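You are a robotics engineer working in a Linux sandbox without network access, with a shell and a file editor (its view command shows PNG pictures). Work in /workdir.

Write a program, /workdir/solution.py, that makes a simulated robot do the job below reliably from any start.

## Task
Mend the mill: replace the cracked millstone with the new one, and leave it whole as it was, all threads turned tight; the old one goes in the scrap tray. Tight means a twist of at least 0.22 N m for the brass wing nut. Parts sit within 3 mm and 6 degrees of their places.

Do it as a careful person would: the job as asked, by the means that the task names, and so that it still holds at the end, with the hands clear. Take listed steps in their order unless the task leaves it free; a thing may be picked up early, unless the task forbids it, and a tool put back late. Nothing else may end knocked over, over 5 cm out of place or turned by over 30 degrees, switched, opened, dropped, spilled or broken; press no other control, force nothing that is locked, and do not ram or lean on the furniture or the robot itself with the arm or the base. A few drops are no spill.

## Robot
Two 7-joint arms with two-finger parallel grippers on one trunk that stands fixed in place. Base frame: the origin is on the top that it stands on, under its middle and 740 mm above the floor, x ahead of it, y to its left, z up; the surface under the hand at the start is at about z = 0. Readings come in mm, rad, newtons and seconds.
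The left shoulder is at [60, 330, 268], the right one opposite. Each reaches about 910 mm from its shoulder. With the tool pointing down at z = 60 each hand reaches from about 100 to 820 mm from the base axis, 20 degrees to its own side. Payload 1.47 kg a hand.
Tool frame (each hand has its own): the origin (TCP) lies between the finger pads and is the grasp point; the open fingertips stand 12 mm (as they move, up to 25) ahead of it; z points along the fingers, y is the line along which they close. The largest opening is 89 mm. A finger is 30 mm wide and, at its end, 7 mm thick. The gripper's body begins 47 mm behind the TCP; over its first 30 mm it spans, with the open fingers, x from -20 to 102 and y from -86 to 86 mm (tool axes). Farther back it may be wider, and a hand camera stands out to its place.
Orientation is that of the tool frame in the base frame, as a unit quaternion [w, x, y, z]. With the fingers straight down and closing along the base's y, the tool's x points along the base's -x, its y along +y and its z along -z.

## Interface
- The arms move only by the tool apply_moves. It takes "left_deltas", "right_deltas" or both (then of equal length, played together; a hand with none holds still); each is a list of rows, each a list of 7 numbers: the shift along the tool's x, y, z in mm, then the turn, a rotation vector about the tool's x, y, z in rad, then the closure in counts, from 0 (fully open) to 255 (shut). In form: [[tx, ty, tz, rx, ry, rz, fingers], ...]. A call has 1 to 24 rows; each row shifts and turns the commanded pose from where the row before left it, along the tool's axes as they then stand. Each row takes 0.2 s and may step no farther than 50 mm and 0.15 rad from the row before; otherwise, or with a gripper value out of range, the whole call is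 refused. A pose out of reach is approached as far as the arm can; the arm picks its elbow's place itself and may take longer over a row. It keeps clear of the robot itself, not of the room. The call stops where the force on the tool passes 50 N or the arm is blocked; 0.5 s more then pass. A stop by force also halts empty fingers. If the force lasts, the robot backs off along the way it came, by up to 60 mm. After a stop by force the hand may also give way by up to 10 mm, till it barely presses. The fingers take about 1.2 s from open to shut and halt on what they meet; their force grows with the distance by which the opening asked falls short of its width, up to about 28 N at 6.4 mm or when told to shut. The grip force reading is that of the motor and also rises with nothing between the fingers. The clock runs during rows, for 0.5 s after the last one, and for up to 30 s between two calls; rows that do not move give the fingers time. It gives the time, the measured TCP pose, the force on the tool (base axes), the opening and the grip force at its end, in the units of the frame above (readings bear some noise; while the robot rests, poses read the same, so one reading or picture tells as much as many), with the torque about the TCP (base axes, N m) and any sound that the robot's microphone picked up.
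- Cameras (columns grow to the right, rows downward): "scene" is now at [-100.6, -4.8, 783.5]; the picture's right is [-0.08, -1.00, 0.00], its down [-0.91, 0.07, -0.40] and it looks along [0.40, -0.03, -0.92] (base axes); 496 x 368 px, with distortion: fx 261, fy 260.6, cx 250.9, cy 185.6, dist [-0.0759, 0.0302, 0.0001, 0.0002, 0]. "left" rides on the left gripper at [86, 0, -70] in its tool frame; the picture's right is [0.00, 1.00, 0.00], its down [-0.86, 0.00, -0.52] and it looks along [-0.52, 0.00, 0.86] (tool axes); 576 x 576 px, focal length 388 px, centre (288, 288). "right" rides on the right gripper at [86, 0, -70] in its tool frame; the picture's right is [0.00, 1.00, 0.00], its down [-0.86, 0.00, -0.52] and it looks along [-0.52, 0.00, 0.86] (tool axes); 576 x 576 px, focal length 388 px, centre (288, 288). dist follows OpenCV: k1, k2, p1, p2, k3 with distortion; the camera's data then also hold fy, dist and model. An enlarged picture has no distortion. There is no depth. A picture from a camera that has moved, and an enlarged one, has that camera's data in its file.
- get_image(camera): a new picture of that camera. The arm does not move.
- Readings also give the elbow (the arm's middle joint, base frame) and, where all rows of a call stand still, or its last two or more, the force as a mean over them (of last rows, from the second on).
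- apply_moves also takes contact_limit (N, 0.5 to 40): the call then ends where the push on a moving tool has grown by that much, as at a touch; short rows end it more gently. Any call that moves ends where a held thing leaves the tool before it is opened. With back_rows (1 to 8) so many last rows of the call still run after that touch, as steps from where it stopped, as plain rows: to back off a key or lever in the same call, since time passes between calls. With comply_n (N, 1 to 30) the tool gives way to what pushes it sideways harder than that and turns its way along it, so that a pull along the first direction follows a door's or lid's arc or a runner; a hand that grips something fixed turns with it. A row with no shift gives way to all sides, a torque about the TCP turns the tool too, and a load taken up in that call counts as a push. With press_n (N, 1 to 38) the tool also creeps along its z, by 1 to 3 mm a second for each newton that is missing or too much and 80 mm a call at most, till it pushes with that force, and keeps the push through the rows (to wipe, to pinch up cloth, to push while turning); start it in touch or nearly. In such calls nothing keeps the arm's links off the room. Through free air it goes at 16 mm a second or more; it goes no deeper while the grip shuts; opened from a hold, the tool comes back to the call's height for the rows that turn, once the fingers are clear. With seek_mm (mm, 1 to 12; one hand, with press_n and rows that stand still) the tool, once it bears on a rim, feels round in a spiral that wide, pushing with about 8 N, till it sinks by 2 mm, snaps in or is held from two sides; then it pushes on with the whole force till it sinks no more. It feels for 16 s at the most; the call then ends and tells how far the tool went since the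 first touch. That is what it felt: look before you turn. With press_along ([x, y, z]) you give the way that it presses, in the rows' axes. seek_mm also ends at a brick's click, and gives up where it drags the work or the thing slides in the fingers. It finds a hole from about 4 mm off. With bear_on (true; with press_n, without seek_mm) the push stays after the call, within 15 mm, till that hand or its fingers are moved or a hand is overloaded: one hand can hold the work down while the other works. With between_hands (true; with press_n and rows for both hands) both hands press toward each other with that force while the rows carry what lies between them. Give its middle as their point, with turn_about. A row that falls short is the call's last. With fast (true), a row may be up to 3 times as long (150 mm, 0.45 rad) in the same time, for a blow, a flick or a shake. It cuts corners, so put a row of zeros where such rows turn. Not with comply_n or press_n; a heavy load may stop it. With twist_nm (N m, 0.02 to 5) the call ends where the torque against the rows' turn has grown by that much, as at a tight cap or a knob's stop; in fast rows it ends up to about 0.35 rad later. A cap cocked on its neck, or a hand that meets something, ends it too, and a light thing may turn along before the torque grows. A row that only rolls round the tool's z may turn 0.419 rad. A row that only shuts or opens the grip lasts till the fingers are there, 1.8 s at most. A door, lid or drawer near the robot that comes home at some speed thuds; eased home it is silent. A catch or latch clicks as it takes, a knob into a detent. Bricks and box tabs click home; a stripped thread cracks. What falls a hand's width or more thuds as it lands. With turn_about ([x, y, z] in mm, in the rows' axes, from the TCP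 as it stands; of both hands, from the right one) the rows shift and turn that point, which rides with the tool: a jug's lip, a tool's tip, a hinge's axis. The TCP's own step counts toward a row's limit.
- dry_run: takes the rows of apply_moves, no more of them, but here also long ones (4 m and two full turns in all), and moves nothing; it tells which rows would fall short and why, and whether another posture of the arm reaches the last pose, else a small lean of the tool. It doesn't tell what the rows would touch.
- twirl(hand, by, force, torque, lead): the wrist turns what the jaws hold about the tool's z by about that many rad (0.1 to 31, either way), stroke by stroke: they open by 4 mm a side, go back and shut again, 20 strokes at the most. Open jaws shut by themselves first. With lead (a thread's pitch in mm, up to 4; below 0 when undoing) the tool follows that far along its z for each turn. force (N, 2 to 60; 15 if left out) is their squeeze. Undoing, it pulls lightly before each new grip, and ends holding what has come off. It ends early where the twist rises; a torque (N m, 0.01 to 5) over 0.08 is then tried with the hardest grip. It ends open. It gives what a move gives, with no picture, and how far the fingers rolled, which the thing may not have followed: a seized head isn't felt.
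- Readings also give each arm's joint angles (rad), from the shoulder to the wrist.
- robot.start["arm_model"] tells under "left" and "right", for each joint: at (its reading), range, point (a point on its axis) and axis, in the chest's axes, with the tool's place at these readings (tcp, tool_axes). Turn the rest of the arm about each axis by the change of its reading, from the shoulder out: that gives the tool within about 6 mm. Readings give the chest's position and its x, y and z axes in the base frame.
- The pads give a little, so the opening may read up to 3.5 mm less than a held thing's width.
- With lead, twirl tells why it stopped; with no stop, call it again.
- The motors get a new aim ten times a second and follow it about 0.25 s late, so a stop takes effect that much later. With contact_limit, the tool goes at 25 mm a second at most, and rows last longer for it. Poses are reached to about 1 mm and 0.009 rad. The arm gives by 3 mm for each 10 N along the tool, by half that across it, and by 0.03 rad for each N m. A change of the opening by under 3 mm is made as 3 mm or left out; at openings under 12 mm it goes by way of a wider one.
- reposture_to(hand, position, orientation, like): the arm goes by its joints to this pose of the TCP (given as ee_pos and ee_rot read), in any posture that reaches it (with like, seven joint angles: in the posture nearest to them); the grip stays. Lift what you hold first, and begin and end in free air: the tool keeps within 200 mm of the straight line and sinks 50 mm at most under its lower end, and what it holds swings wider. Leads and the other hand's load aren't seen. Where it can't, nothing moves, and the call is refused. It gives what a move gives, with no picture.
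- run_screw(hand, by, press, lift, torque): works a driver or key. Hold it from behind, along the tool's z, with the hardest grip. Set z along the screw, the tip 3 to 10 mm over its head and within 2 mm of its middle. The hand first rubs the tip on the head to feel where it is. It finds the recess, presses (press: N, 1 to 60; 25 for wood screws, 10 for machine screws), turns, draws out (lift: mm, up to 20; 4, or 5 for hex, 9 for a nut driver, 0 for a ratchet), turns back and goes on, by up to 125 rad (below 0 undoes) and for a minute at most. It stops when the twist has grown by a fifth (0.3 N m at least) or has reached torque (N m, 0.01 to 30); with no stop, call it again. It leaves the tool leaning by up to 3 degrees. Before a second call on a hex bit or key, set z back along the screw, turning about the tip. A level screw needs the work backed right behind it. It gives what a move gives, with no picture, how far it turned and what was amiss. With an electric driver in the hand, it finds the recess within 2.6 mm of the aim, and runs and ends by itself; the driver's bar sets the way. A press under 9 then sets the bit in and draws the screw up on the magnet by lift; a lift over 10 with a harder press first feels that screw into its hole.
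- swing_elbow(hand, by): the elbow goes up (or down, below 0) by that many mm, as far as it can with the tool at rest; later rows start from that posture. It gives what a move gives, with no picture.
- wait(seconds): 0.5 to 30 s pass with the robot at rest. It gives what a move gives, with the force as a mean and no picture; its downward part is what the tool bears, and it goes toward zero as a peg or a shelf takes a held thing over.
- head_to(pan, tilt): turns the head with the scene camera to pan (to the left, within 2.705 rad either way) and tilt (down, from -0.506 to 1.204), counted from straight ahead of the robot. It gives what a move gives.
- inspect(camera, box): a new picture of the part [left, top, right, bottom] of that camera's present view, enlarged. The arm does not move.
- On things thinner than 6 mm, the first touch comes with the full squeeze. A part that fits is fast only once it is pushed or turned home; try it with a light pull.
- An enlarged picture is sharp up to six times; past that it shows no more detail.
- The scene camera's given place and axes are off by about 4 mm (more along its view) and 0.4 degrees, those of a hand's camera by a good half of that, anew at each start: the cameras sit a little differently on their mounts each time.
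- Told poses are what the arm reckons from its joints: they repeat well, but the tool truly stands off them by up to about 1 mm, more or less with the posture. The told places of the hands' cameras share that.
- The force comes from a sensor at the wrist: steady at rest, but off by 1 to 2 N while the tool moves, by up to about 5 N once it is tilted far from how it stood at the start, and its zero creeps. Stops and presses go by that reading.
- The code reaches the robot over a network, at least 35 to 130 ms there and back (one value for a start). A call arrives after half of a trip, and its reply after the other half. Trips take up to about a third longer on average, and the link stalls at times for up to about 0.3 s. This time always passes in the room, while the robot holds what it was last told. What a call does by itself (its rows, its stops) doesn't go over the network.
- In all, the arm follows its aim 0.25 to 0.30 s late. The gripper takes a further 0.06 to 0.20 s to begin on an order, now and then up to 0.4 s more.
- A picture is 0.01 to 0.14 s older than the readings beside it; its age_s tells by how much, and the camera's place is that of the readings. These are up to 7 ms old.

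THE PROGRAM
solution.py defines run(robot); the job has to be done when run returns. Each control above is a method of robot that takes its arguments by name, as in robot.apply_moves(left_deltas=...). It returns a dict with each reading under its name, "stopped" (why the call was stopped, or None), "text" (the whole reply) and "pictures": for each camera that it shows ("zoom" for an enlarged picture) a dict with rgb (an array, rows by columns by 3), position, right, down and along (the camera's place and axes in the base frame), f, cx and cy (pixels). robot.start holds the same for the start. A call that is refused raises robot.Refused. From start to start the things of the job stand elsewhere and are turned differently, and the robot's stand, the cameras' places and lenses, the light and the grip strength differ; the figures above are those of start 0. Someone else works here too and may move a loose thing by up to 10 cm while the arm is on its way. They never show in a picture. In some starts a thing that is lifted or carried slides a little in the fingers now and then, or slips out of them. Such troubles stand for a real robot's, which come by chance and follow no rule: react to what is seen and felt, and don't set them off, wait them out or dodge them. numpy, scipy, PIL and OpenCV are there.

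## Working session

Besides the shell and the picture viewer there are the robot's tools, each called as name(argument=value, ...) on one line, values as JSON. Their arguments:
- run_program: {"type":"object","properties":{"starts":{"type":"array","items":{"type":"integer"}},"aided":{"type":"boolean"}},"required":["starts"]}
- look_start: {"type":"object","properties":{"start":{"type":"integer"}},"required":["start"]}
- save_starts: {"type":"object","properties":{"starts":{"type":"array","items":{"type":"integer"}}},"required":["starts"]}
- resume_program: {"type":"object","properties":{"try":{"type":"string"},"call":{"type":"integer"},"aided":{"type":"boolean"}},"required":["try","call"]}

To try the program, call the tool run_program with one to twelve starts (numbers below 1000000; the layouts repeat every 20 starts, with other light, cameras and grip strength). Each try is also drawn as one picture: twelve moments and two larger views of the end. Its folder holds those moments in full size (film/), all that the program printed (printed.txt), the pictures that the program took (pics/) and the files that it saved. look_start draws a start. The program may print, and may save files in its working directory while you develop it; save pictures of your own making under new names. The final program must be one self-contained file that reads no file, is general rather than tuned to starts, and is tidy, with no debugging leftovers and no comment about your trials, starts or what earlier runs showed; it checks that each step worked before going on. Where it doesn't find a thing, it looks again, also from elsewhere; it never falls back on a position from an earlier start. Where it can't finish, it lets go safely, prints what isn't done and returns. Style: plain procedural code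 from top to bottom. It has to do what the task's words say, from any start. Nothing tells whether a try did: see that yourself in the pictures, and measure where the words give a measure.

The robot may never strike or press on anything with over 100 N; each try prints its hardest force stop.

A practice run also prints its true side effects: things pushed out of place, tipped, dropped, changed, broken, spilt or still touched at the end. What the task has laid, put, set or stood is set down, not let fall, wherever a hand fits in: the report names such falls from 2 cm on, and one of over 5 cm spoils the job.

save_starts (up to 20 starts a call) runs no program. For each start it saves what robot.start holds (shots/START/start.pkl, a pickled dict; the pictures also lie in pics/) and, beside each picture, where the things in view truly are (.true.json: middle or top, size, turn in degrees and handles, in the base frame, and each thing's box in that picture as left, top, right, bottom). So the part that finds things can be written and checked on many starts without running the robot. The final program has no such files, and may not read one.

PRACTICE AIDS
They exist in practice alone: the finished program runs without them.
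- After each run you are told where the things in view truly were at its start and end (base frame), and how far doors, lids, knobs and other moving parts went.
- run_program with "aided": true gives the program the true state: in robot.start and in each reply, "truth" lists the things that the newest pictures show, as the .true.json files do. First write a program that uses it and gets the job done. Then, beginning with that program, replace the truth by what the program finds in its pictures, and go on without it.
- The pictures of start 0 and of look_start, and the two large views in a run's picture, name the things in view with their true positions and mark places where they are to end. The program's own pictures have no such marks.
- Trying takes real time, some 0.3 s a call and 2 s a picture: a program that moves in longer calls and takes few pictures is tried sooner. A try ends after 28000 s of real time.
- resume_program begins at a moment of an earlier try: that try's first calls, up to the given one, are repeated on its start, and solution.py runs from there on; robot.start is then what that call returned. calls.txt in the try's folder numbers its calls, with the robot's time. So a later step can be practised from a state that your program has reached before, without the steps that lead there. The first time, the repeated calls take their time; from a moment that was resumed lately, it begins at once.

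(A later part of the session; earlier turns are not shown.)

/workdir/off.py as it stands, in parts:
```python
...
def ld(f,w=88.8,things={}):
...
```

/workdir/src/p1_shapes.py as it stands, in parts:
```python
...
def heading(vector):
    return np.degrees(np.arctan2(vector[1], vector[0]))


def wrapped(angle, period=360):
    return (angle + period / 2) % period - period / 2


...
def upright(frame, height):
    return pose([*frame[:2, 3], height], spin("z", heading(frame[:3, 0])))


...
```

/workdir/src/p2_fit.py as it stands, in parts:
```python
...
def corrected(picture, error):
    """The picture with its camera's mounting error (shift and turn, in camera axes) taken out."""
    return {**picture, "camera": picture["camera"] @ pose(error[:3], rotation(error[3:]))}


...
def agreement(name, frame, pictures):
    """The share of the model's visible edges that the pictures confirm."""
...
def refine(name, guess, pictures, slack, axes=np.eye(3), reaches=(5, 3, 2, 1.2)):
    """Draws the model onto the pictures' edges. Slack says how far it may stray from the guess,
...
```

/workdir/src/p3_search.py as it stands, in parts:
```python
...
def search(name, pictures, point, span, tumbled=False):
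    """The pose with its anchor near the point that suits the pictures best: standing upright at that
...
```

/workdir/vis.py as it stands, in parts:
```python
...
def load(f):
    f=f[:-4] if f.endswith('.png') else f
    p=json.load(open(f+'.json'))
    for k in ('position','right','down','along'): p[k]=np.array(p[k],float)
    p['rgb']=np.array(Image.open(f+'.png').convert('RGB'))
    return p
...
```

```bash
cd /workdir && cat off.py; grep -A16 "TAKEN crank" runs/048_start108/log.txt | cut -c1-170; ls runs/048_start108/*.pkl; ls runs/048_start108/pics | grep png | tr '\n' ' '; cat runs/048_start108/pics/$(ls runs/048_start108/pics | grep json | tail -1) | head -c 900
```

```text
"""offline harness"""
import glob,json,pickle,time
from PIL import Image
for _f in sorted(glob.glob('/workdir/src/p[1-3]*.py')): exec(compile(open(_f).read(),_f,'exec'))
np.set_printoptions(precision=2,suppress=True,linewidth=200)
CAM=pose([86,0,-70],np.array([[0,1,0],[-0.8572,0,-0.515],[-0.515,0,0.8572]]).T)
def ld(f,w=88.8,things={}):
    f=f[:-4] if f.endswith('.png') else f
    j=json.load(open(f+'.json'));rgb=np.array(Image.open(f+'.png').convert('RGB'))
    if 'dist' in j:
        K=np.array([[j['f'],0,j['cx']-.5],[0,j['fy'],j['cy']-.5],[0,0,1]]);N=K.copy();N[1,1]=j['f'];rgb=cv2.undistort(rgb,K,np.array(j['dist']),None,N);w=None
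    p=prepared({**j,'rgb':rgb},{n:moved(T,MODELS[n]['faces']) for n,T in things.items()});p['rgb']=rgb
    p['cover']['hand']=np.zeros((0,3,3))
    if w is not None: p['tool']=p['camera']@inv(CAM);p['cover']['hand']=moved(p['tool'],np.concatenate([block(*b) for b in hand_blocks(w)]))
    p['clear']=~silhouette(p,p['cover']['hand'])
    return p
def draw(p,items,k=1.5,crop=None):
    im=cv2.resize(p['rgb'],None,fx=k,fy=k,interpolation=cv2.INTER_CUBIC)
    p={**p,'cover':{**p['cover'],**{m:moved(U,MODELS[m]['faces']) for m,U in items.items()}}}
    for n,T in items.items():
        pts,runs=outline(n,T,p)
        for u,v in project(p,moved(T,pts))*k-0.5: cv2.circle(im,(int(round(u*16)),int(round(v*16))),12,(0,255,0),-1,cv2.LINE_AA,4)
    if crop is not None:
        c,r=crop;u,v=project(p,np.array(c,float))*k;r=int(r);im=cv2.getRectSubPix(im,(2*r,2*r),(int(u)+.5,int(v)+.5))
    return im
def save(ims,f='m.png',cols=None):
    cols=cols or len(ims);h=max(i.shape[0] for i in ims);w=max(i.shape[1] for i in ims)
    W=np.zeros((h*((len(ims)+cols-1)//cols),w*cols,3),np.uint8)
    for k,i in enumerate(ims): W[(k//cols)*h:(k//cols)*h+i.shape[0],(k%cols)*w:(k%cols)*w+i.shape[1]]=i
    Image.fromarray(W).save(f)
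def show(T): return '(%.1f %.1f %.1f) yaw %.1f tilt %.1f'%(*T[:3,3],heading(T[:3,0]),tilt(T))
  294 #177 TAKEN crank left
  294 #178    best [280.1  61.3 136.3] yaw -240 wrist_at -9 lean -0 tilt 180 
  299 #179    at [-0.3  0.5 -0.2] tool (279.8 61.8 205.2) yaw -239.5 wr -6 w 42.1 F [-0.3, 0.5, -2.1] Tz -0.01 j [ 1.  -0.4 -0.1  2.5 -0.1  1. ]
  299 #180    mill (280.3 60.7 0.0) yaw 0.3 tilt 0.0
  299 #180    conv crank 1 (280.9 61.5 178.9) yaw 0.6 tilt 0.2 a 0.70 k 0.58 True err [ 0.9  0.1 -0.1] true yaw 0 tilt 0
  299 #180    load crank [ 0.9 -0.9 26.3] 0.4 -60.1
  301 #181    at [0.6 0.4 0.2] tool (280.0 61.6 138.5) yaw -240.5 wr -8 w 42.1 F [-0.2, 0.5, -2.1] Tz 0.00 j [ 1.  -0.3 -0.2  2.6 -0.   0.8]
  302 #182    at [-0.3 -0.2 -0. ] tool (279.1 61.0 134.3) yaw -240.0 wr -7 w 42.1 F [-0.2, 0.6, -2.0] Tz 0.00 j [ 1.  -0.3 -0.1  2.6 -0.1  0.8]
  303 #183    at [-0.1 -0.5 -0.1] tool (279.3 60.7 131.7) yaw -240.5 wr -8 w 42.1 F [0.0, 0.4, -1.9] Tz 0.00 j [ 1.  -0.3 -0.2  2.6 -0.   0.8]
  305 #184    feel [279.4  61.2 122.3] 4  tool (279.8 61.6 122.2) yaw -240.5 wr -8 w 42.1 F [-0.3, 0.4, -1.6] Tz -0.01 j [ 1.  -0.2 -0.2  2.6 -0.   0.8]
  306 #185    feel [279.8  61.6 116.5] 12  tool (279.9 61.4 116.4) yaw -240.5 wr -8 w 42.1 F [-0.2, 0.2, -1.9] Tz 0.00 j [ 1.  -0.2 -0.2  2.6 -0.   0.7]
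  309 #187    at [-0.1 -0.2  0.3] tool (279.6 61.3 186.7) yaw -240.4 wr -6 w 69.7 F [-0.6, 0.3, -0.1] Tz -0.01 j [ 1.1 -0.4 -0.2  2.5 -0.1  1. ]
  309 #188    conv crank 1 (280.9 61.3 80.0) yaw 0.1 tilt 1.1 a 0.65 k 0.61 True err [ 0.4  0.8 -0. ] true yaw 0 tilt 0
  309 #188 LETGO crank
  309 #189    best [391.2 420.3  41. ] yaw -162 wrist_at 2 lean 0 tilt 180 (54, 78)
  315 #190    at [0.1 0.5 0. ] tool (391.3 420.8 135.0) yaw -162.6 wr 15 w 77.5 F [-0.4, 0.5, -0.2] Tz -0.01 j [ 0.4 -0.4 -0.7  2.6 -0.3  0.8]
  315 #191    conv hopper 1 (391.4 420.4 0.0) yaw -2.2 tilt 0.0 a 0.74 k 0.92 True err [ 0.4  0.4 -0. ] true yaw 0 tilt 0
runs/048_start108/snap_103.pkl
runs/048_start108/snap_112.pkl
runs/048_start108/snap_121.pkl
runs/048_start108/snap_130.pkl
runs/048_start108/snap_139.pkl
runs/048_start108/snap_147.pkl
runs/048_start108/snap_157.pkl
runs/048_start108/snap_168.pkl
runs/048_start108/snap_177.pkl
runs/048_start108/snap_188.pkl
runs/048_start108/snap_197.pkl
runs/048_start108/snap_209.pkl
runs/048_start108/snap_218.pkl
runs/048_start108/snap_230.pkl
000_left.png 000_right.png 000_scene.png 002_zoom.png 003_zoom.png 013_zoom.png 014_zoom.png 015_zoom.png 018_zoom.png 020_zoom.png 024_left.png 027_left.png 031_left.png 034_left.png 038_left.png 042_left.png 132_left.png 137_left.png 141_left.png 144_left.png 153_left.png 158_left.png 162_left.png 165_left.png 172_left.png 177_left.png 182_left.png 185_left.png 192_left.png 200_left.png 204_left.png 207_left.png 213_left.png 222_left.png 225_left.png 229_left.png 236_left.png 245_left.png 248_left.png 251_left.png 259_left.png 267_left.png 270_left.png 274_left.png 353_left.png 356_left.png 361_left.png {"position": [366.1, 76.2, 318.1], "right": [0.1628, -0.9867, 0.0074], "down": [-0.8423, -0.1351, 0.5219], "along": [-0.514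, -0.0912, -0.8529], "f": 388.3, "cx": 288.0, "cy": 288.0, "age_s": 0.12}
```

```bash
cd /workdir && cat > t26.py <<'EOF'
from off import *
import re,sys
for d in sorted(glob.glob('runs/048_*')):
    L=open(d+'/log.txt').read().split('\n')
    n=[int(re.search(r'#(\d+)',l)[1]) for l in L if 'LETGO crank' in l][-1]
    C=[l.split() for l in open(d+'/calls.txt') if l[0].isdigit()]
    k=sum(1 for c in C if int(c[0])<=n and c[3]=='get_image')
    F=[f for f in sorted(glob.glob(d+'/pics/*_left.png')+glob.glob(d+'/pics/*_right.png')) if '/000_' not in f]
    _,st,W,ls,H=pickle.load(open(d+'/snap_%03d.pkl'%n,'rb'))
    p=corrected(ld(F[k-1],69.7,W),st['camera error']['left'])
    c=refine('crank',upright(W['crank'],80),[p],[2,2,0,0,0,5])
    s=refine('new stone',upright(W['new stone'],56),[p],[2,2,0,0,0,5])
    print(d[9:],'crank-stone',(c-s)[:2,3],'yaw',round(wrapped(heading(c[:3,0])-heading(s[:3,0]),60),1),'stone now-before',(s-W['new stone'])[:2,3],'stone-mill',(s-W['mill'])[:2,3],'%.2f %.2f'%(agreement('crank',c,[p]),agreement('new stone',s,[p])))
EOF
python t26.py
```

```text
start103 crank-stone [-0.12  0.54] yaw 0.0 stone now-before [-0.3   0.02] stone-mill [-0.33 -0.51] 0.54 0.63
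start104 crank-stone [0.31 0.09] yaw 3.3 stone now-before [ 0.33 -0.29] stone-mill [-0.49  0.37] 0.59 0.75
start106 crank-stone [-0.44 -0.13] yaw -0.8 stone now-before [ 0.75 -0.45] stone-mill [ 0.58 -0.89] 0.62 0.69
start107 crank-stone [-0.06  0.62] yaw -0.7 stone now-before [ 0.15 -0.32] stone-mill [ 0.19 -0.66] 0.61 0.66
start108 crank-stone [0.38 0.48] yaw 0.8 stone now-before [-0.03 -0.02] stone-mill [ 0.11 -0.04] 0.60 0.70
start112 crank-stone [1.08 0.36] yaw 1.2 stone now-before [ 0.08 -0.24] stone-mill [-0.74 -0.44] 0.54 0.68
start113 crank-stone [-0.16  0.01] yaw -2.0 stone now-before [-0.12  0.26] stone-mill [-0.5   0.04] 0.57 0.71
start116 crank-stone [0.03 0.23] yaw 1.0 stone now-before [ 0.61 -0.19] stone-mill [-0.57  0.05] 0.56 0.68
start117 crank-stone [0.57 0.21] yaw 1.6 stone now-before [0.07 0.01] stone-mill [ 0.7  -0.29] 0.59 0.71
start118 crank-stone [ 0.91 -0.41] yaw 1.6 stone now-before [0.36 0.33] stone-mill [-0.28 -0.14] 0.53 0.65
start119 crank-stone [1.03 0.15] yaw 1.2 stone now-before [0.33 0.19] stone-mill [0.14 0.67] 0.54 0.67
start84 crank-stone [0.61 0.19] yaw 1.3 stone now-before [ 0.31 -0.14] stone-mill [-0.64 -0.15] 0.59 0.70
```

```bash
cd /workdir; sed -n 297,302p runs/048_start108/calls.txt; cat > t_rel.py <<'EOF'
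import numpy as np
C = (89.5 - 52) / 0.353
def show(robot, tag, r0):
    r = robot.get_image(camera="left")
    print(tag, r0["clock"], r0["left_torque"][2], r0["left_grip_width"],
          [(o["name"][-5:], o.get("centre"), o.get("yaw")) for o in r.get("truth", []) if o["name"] in ("mill crank", "brass wing nut", "mill hopper", "new millstone")])
def roll(robot, deg, c, per=23, rise=0, **k):
    n = int(abs(deg) / per) + 1
    return robot.apply_moves(left_deltas=[[0, 0, -rise / n, 0, 0, -float(np.radians(deg)) / n, c]] * n, **k)
def run(robot):
    wr = np.degrees(robot.start["left_joint angles"][6])
    r = roll(robot, -95 - wr, 255, 15, rise=(-95 - wr) * 1.25 / 360, twist_nm=0.3)
    show(robot, "stroke", r)
    for k in range(4):
        roll(robot, -3, 255)
        r = robot.wait(seconds=0.5)
        show(robot, k, r)
    r = robot.apply_moves(left_deltas=[[0, 0, 0, 0, 0, 0, C]] * 2)
    show(robot, "open", r)
EOF
cp t_rel.py solution.py
```

```text
297 495.7 s apply_moves
298 497.5 s apply_moves
299 500.6 s apply_moves
300 501.4 s apply_moves
301 502.4 s wait
302 503.2 s apply_moves
```

resume_program(try="048_start108", call=298, aided=true)

```text
start 108: the program ran to its end; ended at 510 s after 16 calls; force stops 0; side effects: none; picture: runs/051_start108/film.png
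truly, at the start (base frame, mm): new millstone middle [217.0, -140.0, 24.0], turned -99.0 degrees; mill crank middle [280.0, 55.0, 109.0], turned -90.0 degrees; mill hopper middle [280.0, 60.0, 124.0], turned -90.0 degrees; brass wing nut middle [280.0, 60.0, 155.0], turned -90.0 degrees; cracked millstone middle [280.0, 60.0, 80.0], turned -90.0 degrees; scrap tray top [250.0, 270.0, 4.0], turned -90.0 degrees; corn mill leaflet middle [524.0, -51.0, 133.0], turned -79.0 degrees; scrap tray middle [250.0, 270.0, 11.0], turned -90.0 degrees; canning jar middle [650.0, 460.0, 84.0], turned -76.0 degrees
truly, at the end (base frame, mm): new millstone middle [280.0, 60.0, 80.0], turned -90.0 degrees; mill crank middle [280.0, 55.0, 109.0], turned -90.0 degrees; mill hopper middle [281.0, 60.0, 124.0], turned -90.0 degrees; brass wing nut middle [280.0, 60.0, 155.0], turned -118.0 degrees; cracked millstone middle [250.0, 270.0, 28.0], turned -90.0 degrees; scrap tray top [250.0, 270.0, 4.0], turned -90.0 degrees; scrap tray middle [250.0, 270.0, 11.0], turned -90.0 degrees; corn mill leaflet middle [524.0, -51.0, 133.0], turned -79.0 degrees
stroke 500.6 -0.14 16.3 [('stone', [280.0, 60.0, 80.0], -90.0), ('crank', [280.0, 55.0, 109.0], -90.0), ('opper', [281.0, 60.0, 124.0], -90.0), ('g nut', [280.0, 60.0, 155.0], -116.0)]
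0 502.5 -0.07 16.3 [('stone', [280.0, 60.0, 80.0], -90.0), ('crank', [280.0, 55.0, 109.0], -90.0), ('opper', [281.0, 60.0, 124.0], -90.0), ('g nut', [280.0, 60.0, 155.0], -116.0)]
1 504.4 -0.12 16.1 [('stone', [280.0, 60.0, 80.0], -90.0), ('crank', [280.0, 55.0, 109.0], -90.0), ('opper', [281.0, 60.0, 124.0], -90.0), ('g nut', [280.0, 60.0, 155.0], -116.0)]
2 506.3 0.14 16.1 [('stone', [280.0, 60.0, 80.0], -90.0), ('crank', [280.0, 55.0, 109.0], -90.0), ('opper', [281.0, 60.0, 124.0], -90.0), ('g nut', [280.0, 60.0, 155.0], -116.0)]
3 508.2 0.55 16.3 [('stone', [280.0, 60.0, 80.0], -90.0), ('crank', [280.0, 55.0, 109.0], -90.0), ('opper', [281.0, 60.0, 124.0], -90.0), ('g nut', [280.0, 60.0, 155.0], -118.0)]
open 509.9 0.0 52.4 [('stone', [280.0, 60.0, 80.0], -90.0), ('crank', [280.0, 55.0, 109.0], -90.0), ('opper', [281.0, 60.0, 124.0], -90.0), ('g nut', [280.0, 60.0, 155.0], -118.0)]
```

```bash
cd /workdir && cat > t_loop.py <<'EOF'
import numpy as np, time
from scipy.spatial.transform import Rotation as R
C = (89.5 - 36) / 0.353
SEED, LIMIT = 1, 1500
def truth(robot):
    r = robot.get_image(camera="left")
    t = {o["name"]: o for o in r.get("truth", []) if "centre" in o}
    return {k[-5:]: tuple(int(v) for v in (*t[k]["centre"], t[k]["yaw"])) for k in ("mill crank", "brass wing nut", "mill hopper", "new millstone") if k in t}
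def roll(robot, deg, c, per=23, **k):
    n = int(abs(deg) / per) + 1
    return robot.apply_moves(left_deltas=[[0, 0, 0, 0, 0, -float(np.radians(deg)) / n, c]] * n, **k)
def jaws(robot, c):
    return robot.apply_moves(left_deltas=[[0, 0, 0, 0, 0, 0, c]] * 2)
def yaw(r):
    w, x, y, z = r["left_ee_rot"]
    return np.degrees(np.arctan2(1 - 2 * (x * x + z * z), 2 * (x * y - w * z))) - 90
def recentre(robot, r, want, c, at):
    d = (want - yaw(r) + 180) % 360 - 180
    if abs(d) > 7: r = roll(robot, d, c)
    w, x, y, z = r["left_ee_rot"]
    M = R.from_quat([x, y, z, w]).as_matrix()
    G = R.from_euler("ZY", [want, 180], degrees=True).as_matrix()
    d = M.T @ (at - r["left_ee_pos"])
    return robot.apply_moves(left_deltas=[[*map(float, d), *map(float, R.from_matrix(M.T @ G).as_rotvec()), c], [0, 0, 0, 0, 0, 0, c]])
def finish(robot):
    r = roll(robot, -100, 255, 15, twist_nm=0.3)
    tz = [r["left_torque"][2]]
    for k in range(10):
        roll(robot, -3, 255); r = robot.wait(seconds=0.5); tz.append(r["left_torque"][2])
        if tz[-1] > 0.36: break
    return jaws(robot, C), tz
def run(robot):
    t0 = time.time()
    rng = np.random.default_rng(SEED)
    r = roll(robot, -110, 255); r = jaws(robot, C)
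    last = truth(robot); print(last); out = []
    for cycle in range(99):
        at = np.array([280.3, 60.6, 171]) + rng.uniform(-0.5, 0.5, 3)
        n = truth(robot)["g nut"][3] if cycle == 0 else last["g nut"][3]
        r = recentre(robot, r, (n - 30) % 180 + 30 + rng.uniform(-3, 3), C, at)
        jaws(robot, 255)
        if cycle:
            r = roll(robot, 80, 255); r = jaws(robot, C)
            r = recentre(robot, r, (truth(robot)["g nut"][3] - 80) % 180 + 80 + rng.uniform(-3, 3), C, at)
            jaws(robot, 255)
        r, tz = finish(robot)
        t = truth(robot); out.append((len(tz) - 1, tz[-1], t["g nut"][3]))
        if any(t[k] != last[k] for k in ("crank", "stone", "opper")): print(cycle, tz, t)
        last = t
        if t["crank"][2] > 111 or time.time() - t0 > LIMIT: break
    print(len(out), out)
EOF
cp t_loop.py solution.py
```

```text
(no output)
```

resume_program(try="048_start108", call=298, aided=true)

```text
start 108: the program ran to its end; ended at 514 s after 17 calls; force stops 0; side effects: none; picture: runs/052_start108/film.png
truly, at the start (base frame, mm): new millstone middle [217.0, -140.0, 24.0], turned -99.0 degrees; mill crank middle [280.0, 55.0, 109.0], turned -90.0 degrees; mill hopper middle [280.0, 60.0, 124.0], turned -90.0 degrees; brass wing nut middle [280.0, 60.0, 155.0], turned -90.0 degrees; cracked millstone middle [280.0, 60.0, 80.0], turned -90.0 degrees; scrap tray top [250.0, 270.0, 4.0], turned -90.0 degrees; corn mill leaflet middle [524.0, -51.0, 133.0], turned -79.0 degrees; scrap tray middle [250.0, 270.0, 11.0], turned -90.0 degrees; canning jar middle [650.0, 460.0, 84.0], turned -76.0 degrees
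truly, at the end (base frame, mm): new millstone middle [279.0, 61.0, 80.0], turned -90.0 degrees; mill crank middle [291.0, 53.0, 117.0], turned -90.0 degrees; mill hopper middle [280.0, 60.0, 124.0], turned -90.0 degrees; brass wing nut middle [280.0, 60.0, 156.0], turned -118.0 degrees; cracked millstone middle [250.0, 270.0, 28.0], turned -90.0 degrees; scrap tray top [250.0, 270.0, 4.0], turned -90.0 degrees; scrap tray middle [250.0, 270.0, 11.0], turned -90.0 degrees; corn mill leaflet middle [524.0, -51.0, 133.0], turned -79.0 degrees
{'crank': (280, 55, 109, -90), 'g nut': (280, 60, 156, -73), 'opper': (281, 60, 124, -90), 'stone': (280, 60, 80, -90)}
0 [-0.2, -0.04, -0.1, 0.02, 0.37] {'crank': (291, 53, 117, -90), 'g nut': (280, 60, 156, -118), 'opper': (280, 60, 124, -90), 'stone': (279, 61, 80, -90)}
1 [(4, 0.37, -118)]
```

```bash
cd /workdir && sed -i 's/^SEED, LIMIT = .*/SEED, LIMIT = 2, 500/' t_loop.py && cp t_loop.py solution.py
```

```text
(no output)
```

resume_program(try="048_start108", call=298, aided=true)

```text
start 108: the program ran to its end; ended at 535 s after 37 calls; force stops 0; side effects: none; picture: runs/053_start108/film.png
truly, at the start (base frame, mm): new millstone middle [217.0, -140.0, 24.0], turned -99.0 degrees; mill crank middle [280.0, 55.0, 109.0], turned -90.0 degrees; mill hopper middle [280.0, 60.0, 124.0], turned -90.0 degrees; brass wing nut middle [280.0, 60.0, 155.0], turned -90.0 degrees; cracked millstone middle [280.0, 60.0, 80.0], turned -90.0 degrees; scrap tray top [250.0, 270.0, 4.0], turned -90.0 degrees; corn mill leaflet middle [524.0, -51.0, 133.0], turned -79.0 degrees; scrap tray middle [250.0, 270.0, 11.0], turned -90.0 degrees; canning jar middle [650.0, 460.0, 84.0], turned -76.0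 degrees
truly, at the end (base frame, mm): new millstone middle [281.0, 60.0, 80.0], turned -91.0 degrees; mill crank middle [269.0, 54.0, 118.0], turned -87.0 degrees; mill hopper middle [281.0, 60.0, 124.0], turned -91.0 degrees; brass wing nut middle [280.0, 60.0, 156.0], turned -117.0 degrees; cracked millstone middle [250.0, 270.0, 28.0], turned -90.0 degrees; scrap tray top [250.0, 270.0, 4.0], turned -90.0 degrees; scrap tray middle [250.0, 270.0, 11.0], turned -90.0 degrees; corn mill leaflet middle [524.0, -51.0, 133.0], turned -79.0 degrees
{'crank': (280, 55, 109, -90), 'g nut': (280, 60, 156, -73), 'opper': (281, 60, 124, -90), 'stone': (280, 60, 80, -90)}
1 [-0.22, -0.11, -0.11, 0.09, 0.37] {'crank': (269, 54, 118, -87), 'g nut': (280, 60, 156, -117), 'opper': (281, 60, 124, -91), 'stone': (281, 60, 80, -91)}
2 [(4, 0.46, -118), (4, 0.37, -117)]
```

```bash
cd /workdir && sed -i 's/^SEED, LIMIT = .*/SEED, LIMIT = 3, 500/' t_loop.py && cp t_loop.py solution.py
```

```text
(no output)
```

resume_program(try="048_start108", call=298, aided=true)

```text
start 108: the program ran to its end; ended at 625 s after 125 calls; force stops 0; side effects: none; picture: runs/054_start108/film.png
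truly, at the start (base frame, mm): new millstone middle [217.0, -140.0, 24.0], turned -99.0 degrees; mill crank middle [280.0, 55.0, 109.0], turned -90.0 degrees; mill hopper middle [280.0, 60.0, 124.0], turned -90.0 degrees; brass wing nut middle [280.0, 60.0, 155.0], turned -90.0 degrees; cracked millstone middle [280.0, 60.0, 80.0], turned -90.0 degrees; scrap tray top [250.0, 270.0, 4.0], turned -90.0 degrees; corn mill leaflet middle [524.0, -51.0, 133.0], turned -79.0 degrees; scrap tray middle [250.0, 270.0, 11.0], turned -90.0 degrees; canning jar middle [650.0, 460.0, 84.0], turned -76.0 degrees
truly, at the end (base frame, mm): new millstone middle [280.0, 60.0, 80.0], turned -90.0 degrees; mill crank middle [280.0, 55.0, 109.0], turned -92.0 degrees; mill hopper middle [281.0, 60.0, 124.0], turned -90.0 degrees; brass wing nut middle [280.0, 60.0, 155.0], turned -120.0 degrees; cracked millstone middle [250.0, 270.0, 28.0], turned -90.0 degrees; scrap tray top [250.0, 270.0, 4.0], turned -90.0 degrees; scrap tray middle [250.0, 270.0, 11.0], turned -90.0 degrees; corn mill leaflet middle [524.0, -51.0, 133.0], turned -79.0 degrees
{'crank': (280, 55, 109, -90), 'g nut': (280, 60, 156, -73), 'opper': (281, 60, 124, -90), 'stone': (280, 60, 80, -90)}
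0 [-0.23, -0.09, -0.13, 0.15, 0.47] {'crank': (281, 55, 109, -91), 'g nut': (280, 60, 155, -117), 'opper': (281, 60, 124, -90), 'stone': (280, 60, 80, -90)}
1 [-0.21, -0.13, -0.06, 0.2, 0.45] {'crank': (280, 54, 109, -90), 'g nut': (280, 60, 155, -119), 'opper': (281, 60, 124, -90), 'stone': (280, 60, 80, -90)}
2 [-0.18, -0.05, -0.1, -0.12, -0.01, 0.36, 0.61] {'crank': (280, 55, 109, -92), 'g nut': (280, 60, 155, -122), 'opper': (281, 60, 124, -90), 'stone': (280, 60, 80, -90)}
6 [(4, 0.47, -117), (4, 0.45, -119), (6, 0.61, -122), (4, 0.38, -117), (5, 0.63, -121), (5, 0.56, -120)]
```

```bash
cd /workdir && ls && cat mk.sh mkx.sh sl.sh && cat t_loop.py | tail -80 && wc -l src/*
```

```text
aided.py
cal0.npy
cal0b.npy
dev.py
devlog.py
e1.py
e2.py
e3.py
e4.py
e5.py
e6.py
e7.py
e8.py
e9.py
ed.py
final_v1.py
final_v2.py
geo.py
good_017.py
m.png
m1.png
m2.png
m4.png
m_a.png
mk.sh
mkx.sh
mont.py
off.py
offstate.py
pics
runs
shots
sl.sh
solution.py
solution_aided_backup.py
src
start0
t1.py
t10.py
t11.py
t12.py
t13.py
t14.py
t15.py
t16.py
t17.py
t18.py
t19.py
t2.py
t20.py
t21.py
t22.py
t23.py
t24.py
t25.py
t26.py
t3.py
t4.py
t5.py
t6.py
t7.out
t7.py
t8.py
t9.py
t_loop.py
t_rel.py
vis.py
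x_88.py
x_88b.py
x_b.py
x_base.py
x_cal.py
x_drop.py
x_r.py
x_reach.py
#!/bin/bash
# mk.sh [dev] [extra.py]
cd /workdir
cat src/p[1-9]_*.py > solution.py
[ "$1" = dev ] && cat devlog.py $2 >> solution.py
python -c "import solution" && rm -f log.txt; wc -l solution.py
#!/bin/bash
# mkx.sh folder snap 'body line; body line'
cd /workdir
( cat x_base.py; echo "def _go():"; echo "    state['closure'][state['hand']]=255 if held else state['closure'][state['hand']]; $3"; echo "_resume('$1',$2,$2,_go)" ) > x_r.py
./mk.sh dev x_r.py
#!/bin/bash
# short log
grep -v "   at \|text:\|feel\|tumble\|!! take\|roll \|   mill \|   load" /workdir/runs/$1/log.txt | sed -E 's/ F \[.*//' | cut -c1-160
import numpy as np, time
from scipy.spatial.transform import Rotation as R
C = (89.5 - 36) / 0.353
SEED, LIMIT = 3, 500
def truth(robot):
    r = robot.get_image(camera="left")
    t = {o["name"]: o for o in r.get("truth", []) if "centre" in o}
    return {k[-5:]: tuple(int(v) for v in (*t[k]["centre"], t[k]["yaw"])) for k in ("mill crank", "brass wing nut", "mill hopper", "new millstone") if k in t}
def roll(robot, deg, c, per=23, **k):
    n = int(abs(deg) / per) + 1
    return robot.apply_moves(left_deltas=[[0, 0, 0, 0, 0, -float(np.radians(deg)) / n, c]] * n, **k)
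def jaws(robot, c):
    return robot.apply_moves(left_deltas=[[0, 0, 0, 0, 0, 0, c]] * 2)
def yaw(r):
    w, x, y, z = r["left_ee_rot"]
    return np.degrees(np.arctan2(1 - 2 * (x * x + z * z), 2 * (x * y - w * z))) - 90
def recentre(robot, r, want, c, at):
    d = (want - yaw(r) + 180) % 360 - 180
    if abs(d) > 7: r = roll(robot, d, c)
    w, x, y, z = r["left_ee_rot"]
    M = R.from_quat([x, y, z, w]).as_matrix()
    G = R.from_euler("ZY", [want, 180], degrees=True).as_matrix()
    d = M.T @ (at - r["left_ee_pos"])
    return robot.apply_moves(left_deltas=[[*map(float, d), *map(float, R.from_matrix(M.T @ G).as_rotvec()), c], [0, 0, 0, 0, 0, 0, c]])
def finish(robot):
    r = roll(robot, -100, 255, 15, twist_nm=0.3)
    tz = [r["left_torque"][2]]
    for k in range(10):
        roll(robot, -3, 255); r = robot.wait(seconds=0.5); tz.append(r["left_torque"][2])
        if tz[-1] > 0.36: break
    return jaws(robot, C), tz
def run(robot):
    t0 = time.time()
    rng = np.random.default_rng(SEED)
    r = roll(robot, -110, 255); r = jaws(robot, C)
    last = truth(robot); print(last); out = []
    for cycle in range(99):
        at = np.array([280.3, 60.6, 171]) + rng.uniform(-0.5, 0.5, 3)
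        n = truth(robot)["g nut"][3] if cycle == 0 else last["g nut"][3]
        r = recentre(robot, r, (n - 30) % 180 + 30 + rng.uniform(-3, 3), C, at)
        jaws(robot, 255)
        if cycle:
            r = roll(robot, 80, 255); r = jaws(robot, C)
            r = recentre(robot, r, (truth(robot)["g nut"][3] - 80) % 180 + 80 + rng.uniform(-3, 3), C, at)
            jaws(robot, 255)
        r, tz = finish(robot)
        t = truth(robot); out.append((len(tz) - 1, tz[-1], t["g nut"][3]))
        if any(t[k] != last[k] for k in ("crank", "stone", "opper")): print(cycle, tz, t)
        last = t
        if t["crank"][2] > 111 or time.time() - t0 > LIMIT: break
    print(len(out), out)
  196 src/p1_shapes.py
  146 src/p2_fit.py
  141 src/p3_search.py
  293 src/p4_robot.py
  274 src/p5_look.py
  431 src/p6_job.py
 1481 total
```

```bash
cd /workdir && cat src/p5_look.py
```

```text
# ---------------------------------------------------------------- looking

def covers():
    return {name: moved(frame, MODELS[name]["faces"]) for name, frame in world.items()}


def take_in(shot, error):
    fingers = moved(tool(), faces_of(hand_blocks(reading("grip_width"))))
    picture = corrected(prepared(shot, {**covers(), "hand": fingers}), error)
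    picture["clear"] = ~silhouette(picture, fingers)
    return picture


def table_in(picture):
    """The cells of the map that the picture shows as part of a wide stretch of bare table."""
    wood = binary_opening(sampled(picture, picture["wood"] & picture["clear"], MAP_X, MAP_Y, 0) > 0.9, np.ones((4, 4)))
    return binary_propagation(binary_erosion(wood, np.ones((16, 16))), mask=wood)


def look():
    hand = state["hand"]
    return take_in(call("get_image", camera=hand)["pictures"][hand], state["camera error"].get(hand, np.zeros(6)))


def head_picture(box):
    return take_in(call("inspect", camera="scene", box=[int(edge) for edge in box])["pictures"]["zoom"], np.zeros(6))


def look_from_head(point):
    """Turns the head to a point on the table and takes its whole view."""
    scene = state["robot"].start["pictures"]["scene"]
    sight_line = np.r_[point[:2], 0] - scene["position"]
    call("head_to", pan=float(np.arctan2(sight_line[1], sight_line[0])),
         tilt=float(min(1.2, np.arctan2(-sight_line[2], norm(sight_line[:2])))))
    picture = head_picture([0, 0, *np.shape(scene["rgb"])[1::-1]])
    state["bare table"] |= table_in(picture)
    return picture


def look_closer(wide, point, radius):
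    """An enlargement of the head's present view round the point."""
    half = max(radius * wide["f"] / norm(point - wide["camera"][:3, 3]), 30) * np.array([4 / 3, 1])
    middle = np.clip(project(wide, point), half + 1, wide["size"] - half - 2)
    return head_picture(np.r_[middle - half, middle + half])


def convincing(name, frame, pictures):
    return frame is not None and belief(name, frame, pictures) > LEAST_BELIEF[name]


def on_spindle(name):
    return name in world and name in SEAT and name not in held and tilt(world[name]) < 12 and \
        norm(world[name][:2, 3] - world["mill"][:2, 3]) < 4


def move_mill(frame):
    """Corrects the mill's pose; the parts on its spindle go along."""
    for name in [name for name in world if on_spindle(name)]:
        world[name] = shifted(world[name], frame[:3, 3] - world["mill"][:3, 3])
    world["mill"] = frame


def fit_camera(guess, pictures):
    """Fits the mill's pose and the camera's mounting error together; gives their agreement first."""
    names = ["mill"] + [name for name in world if on_spindle(name) and name != "crank"]
    spread = np.array([2, 2, 4, 0.004, 0.004, 0.004])

    def errors(x):
        change = world["mill"] @ pose([x[6], x[7], 0], spin("z", x[8])) @ inv(world["mill"])
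        return np.concatenate([x[:6], x[6:] / 10] + [
            misfit(pairs, change @ world[name], corrected(picture, x[:6] * spread))
            for pairs, name, picture in paired if pairs])

    x = np.zeros(9)
    move_mill(guess)
    for reach in (10, 8, 6, 5, 4, 3, 2, 1.5, 1.2):
        for picture in pictures:
            picture["cover"].update(covers())
        paired = [(match(name, world[name], corrected(picture, x[:6] * spread), reach), name, picture)
                  for name in names for picture in pictures]
        x = gauss_newton(errors, x)
        move_mill(world["mill"] @ pose([x[6], x[7], 0], spin("z", x[8])))
        x[6:] = 0
    error = x[:6] * spread
    return agreement("mill", world["mill"], [corrected(picture, error) for picture in pictures]), world["mill"], error


def calibrate():
    """Finds how the hand's camera sits on its mount, from views of the mill all round. The mill's
    base is nearly square, so both of its quarter turns are tried."""
    pictures = []
    views = [(-130, 0, 0, 270), (-45, 0, 0, 215), (45, 0, 50, 290), (130, 0, 0, 230)]
    for angle, dx, dy, height in sorted(views, key=lambda view: view[0] * np.sign(wrist()), reverse=True):
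        if hover(world["mill"][:2, 3] + [dx, dy], height, [angle, angle * 0.7]):
            pictures.append(look())
    if len(pictures) < 3:
        raise Mishap("the hand cannot look at the mill from all round")
    guess = search("mill", pictures, anchor_point("mill", world["mill"]), 24)
    fits = [fit_camera(guess @ pose(turn=spin("z", yaw)), pictures) for yaw in (0, 90)]
    agreed, mill, error = max(fits, key=lambda fit: fit[0])
    move_mill(mill)
    if agreed < 0.4:
        raise Mishap("the views of the mill do not agree")
    pictures = [corrected({**picture, "cover": {**picture["cover"], **covers()}}, error) for picture in pictures]
    state["bare table"] |= np.any([table_in(picture) for picture in pictures], axis=0)
    state["camera error"][state["hand"]] = error
    state["mill as seen"][state["hand"]] = mill
    return pictures


def use(hand):
    """Changes the working hand. Each arm reckons the mill's place a little differently."""
    if hand != state["hand"]:
        rest()
        state["hand"] = hand
        move_mill(state["mill as seen"].get(hand, world["mill"]))
    if hand not in state["camera error"]:
        calibrate()


def best_fit(name, guesses, pictures, slack, axes=np.eye(3)):
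    fits = [refine(name, guess, pictures, slack, axes) for guess in guesses]
    return max(fits, key=lambda fit: belief(name, fit, pictures))


def measure(name, picture):
    """Updates the pose of a thing from a close picture, or notes that it has gone."""
    guess = world[name]
    if on_spindle(name):
        fit = best_fit(name, [guess, upright(guess, SEAT[name])], [picture], [2, 2, 1, 0.5, 0.5, 5])
    elif tilt(guess) > 5:
        fit = refine(name, guess, [picture], [2, 2, 0.5, 0.5, 0.5, 5])
    else:
        fits = [refine(name, guess, [picture], [3, 3, 0, 0, 0, 5]),
                search(name, [picture], anchor_point(name, guess), 12)]
        fit = max(fits, key=lambda fit: evidence(name, fit, picture))
        if not convincing(name, fit, [picture]):
            fit = sight(name, picture, guess[:3, 3], 130)
    if convincing(name, fit, [picture]):
        world[name] = alike(name, fit, guess)
    else:
        lose(name)
    return name in world


def measure_load(picture):
    """Updates how the gripped part sits in the fingers; what rides on it goes along."""
    name = next(iter(held))
    slack = [2, 0.5, 2, 5, 5, 12] if name == "nut" else [2, 0.5, 2, 1, 3, 2]
    guesses = [shifted(world[name], [0, 0, -sag]) for sag in (0, 5, 10)]
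    fit = best_fit(name, guesses, [picture], slack, tool()[:3, :3])
    if convincing(name, fit, [picture]):
        change = alike(name, fit, world[name]) @ inv(world[name])
        for part in held:
            world[part] = change @ world[part]
            held[part] = inv(tool()) @ world[part]


def likely_spots(name, picture, near):
    """Patches with the table round them that may be the thing, the plainest and nearest first. The
    mill is told by its red crank."""
    clue, raised = ("crank", SEAT["crank"]) if name == "mill" else (name, 0)
    height = raised + LOOKS[clue]["anchor"][2]
    table = picture["wood"] | ~picture["clear"]
    for faces in picture["cover"].values():
        table |= silhouette(picture, faces)
    spots = []
    for contrast, point in patches(clue, [picture], near, 600, [height]):
        xs, ys = point[:2, None] + np.linspace(-1, 1, 25) * (2 * LOOKS[name]["radius"] + 40)
        share = sampled(picture, table, xs, ys, height).mean()
        if share > 0.3 and norm(point[:2]) > 100 and norm(point[:2] - in_bounds(point)) < 100:
            spots.append((contrast * share ** 2 / (400 + norm(point[:2] - near[:2])), point))
    return [point for _, point in sorted(spots, key=lambda spot: -spot[0])]


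def spot_from_head(name, wide, near):
    """Enlarges the likely spots of a head picture until the thing is seen to stand in one of them."""
    for point in likely_spots(name, wide, near)[:4]:
        picture = look_closer(wide, point, 80 + 1.5 * LOOKS[name]["radius"])
        fit = search(name, [picture], point * [1, 1, 0], 12 + 0.9 * LOOKS[name]["radius"])
        if convincing(name, fit, [picture]):
            world[name] = alike(name, fit, last_seen.get(name, np.eye(4)))
            return True
    return False


def examine(name, point):
    """Looks at a patch from three sides, and finds out whether the thing lies there, and how. It has
    to lie on the table or on another thing, which may be one that is missing too."""
    height, pictures = max(point[2] + 130, 170), []
    for angles in ((-100, -70, -130), (0, 30, -30), (100, 70, 130))[::1 if wrist() < 0 else -1]:
        if hover(point, height, angles):
            pictures.append(look())
    if len(pictures) == 1:
        follow([tool() @ pose([0, 0, -70])], 25)
        pictures.append(look())
    best, best_belief = None, LEAST_BELIEF[name]
    span = 100 + norm(MODELS[name]["skin"] - LOOKS[name]["anchor"], axis=1).max() / 2
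    for _, centre in patches(name, pictures, point, span, np.arange(5, 175, 5))[:3]:
        fit = search(name, pictures, centre, min(8 * LOOKS[name]["grain"], 20), tumbled=True)
        if tilt(fit) < 5:
            fit = refine(name, upright(fit, fit[2, 3]), pictures, [2, 2, 2, 0, 0, 5])
        skin = moved(fit, MODELS[name]["skin"])
        others_missing = set(last_seen) - set(world) - {name}
        borne = others_missing or skin[:, 2].min() < 5 or cKDTree(standing()).query(skin)[0].min() < 6
        if borne and belief(name, fit, pictures) > best_belief:
            best, best_belief = fit, belief(name, fit, pictures)
        if best_belief > 0.5:
            break
    if best is not None:
        world[name] = alike(name, best, last_seen.get(name, best))
    return name in world


def outlooks(near):
    """Pictures in which a lost thing may show: from over its last place, from the head, from all round."""
    for angles in ((-90, -60, -30), (90, 60, 30)):
        if hover(near, 330, angles):
            yield look()
    rest()
    yield look_from_head(near)
    for way in range(0, 360, 60):
        if hover(near[:2] + spin("z", way)[:2, 0] * 230, 330):
            yield look()
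    rest()
    yield look_from_head(world["mill"][:3, 3])


def find(name):
    """Searches for a thing whose place is not known."""
    near, tried = last_seen.get(name, world["mill"])[:3, 3], []
    for picture in outlooks(near):
        spots = [spot for spot in likely_spots(name, picture, near) if all(norm(spot - other) > 40 for other in tried)]
        for point in spots[:2]:
            tried.append(point)
            if norm(point[:2] - SHOULDER[state["hand"]]) > 690 and not held:
                use("right" if state["hand"] == "left" else "left")
            if examine(name, point):
                return
    raise Mishap(f"the {name} is not to be found")


def survey():
    """Finds the mill, the tray and the new stone from the head, then the mill's parts from the hand."""
    ahead = np.array([300, 0, 0])
    for aside in (0, 300, -300, 0):
        if "mill" in world or spot_from_head("mill", look_from_head(ahead + [0, aside, 0]), ahead):
            break
        state["hand"] = "left" if aside else "right"
        rest()
    else:
        raise Stuck("the mill is not to be found")
    for name in ("old stone", "crank", "hopper"):
        world[name] = at_height(world["mill"], SEAT[name])
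    for hand in ("right", "left"):
        state["hand"] = hand
        rest()
    for aside in (0, -250, 250):
        wide = look_from_head(world["mill"][:3, 3] + [0, aside, 0])
        for name in {"tray", "new stone"} - set(world):
            spot_from_head(name, wide, world["mill"][:3, 3])
    pictures = calibrate()
    for name in ("crank", "nut"):
        seat = at_height(world["mill"], SEAT[name])
        world[name] = alike(name, search(name, pictures, seat[:3, 3], 72 if name == "crank" else 3), seat)
        if not (convincing(name, world[name], pictures) and on_spindle(name)):
            raise Mishap(f"the {name} is not to be made out on the mill")
    world["old stone"] = at_height(world["crank"], SEAT["old stone"])
    world["hopper"] = at_height(world["mill"], SEAT["hopper"])
    state["bare table"] |= plan_of(standing(), 30)
    state["places"] = {name: world[name].copy() for name in ("crank", "hopper", "nut")}
    state["places"]["new stone"] = world["old stone"].copy()
```

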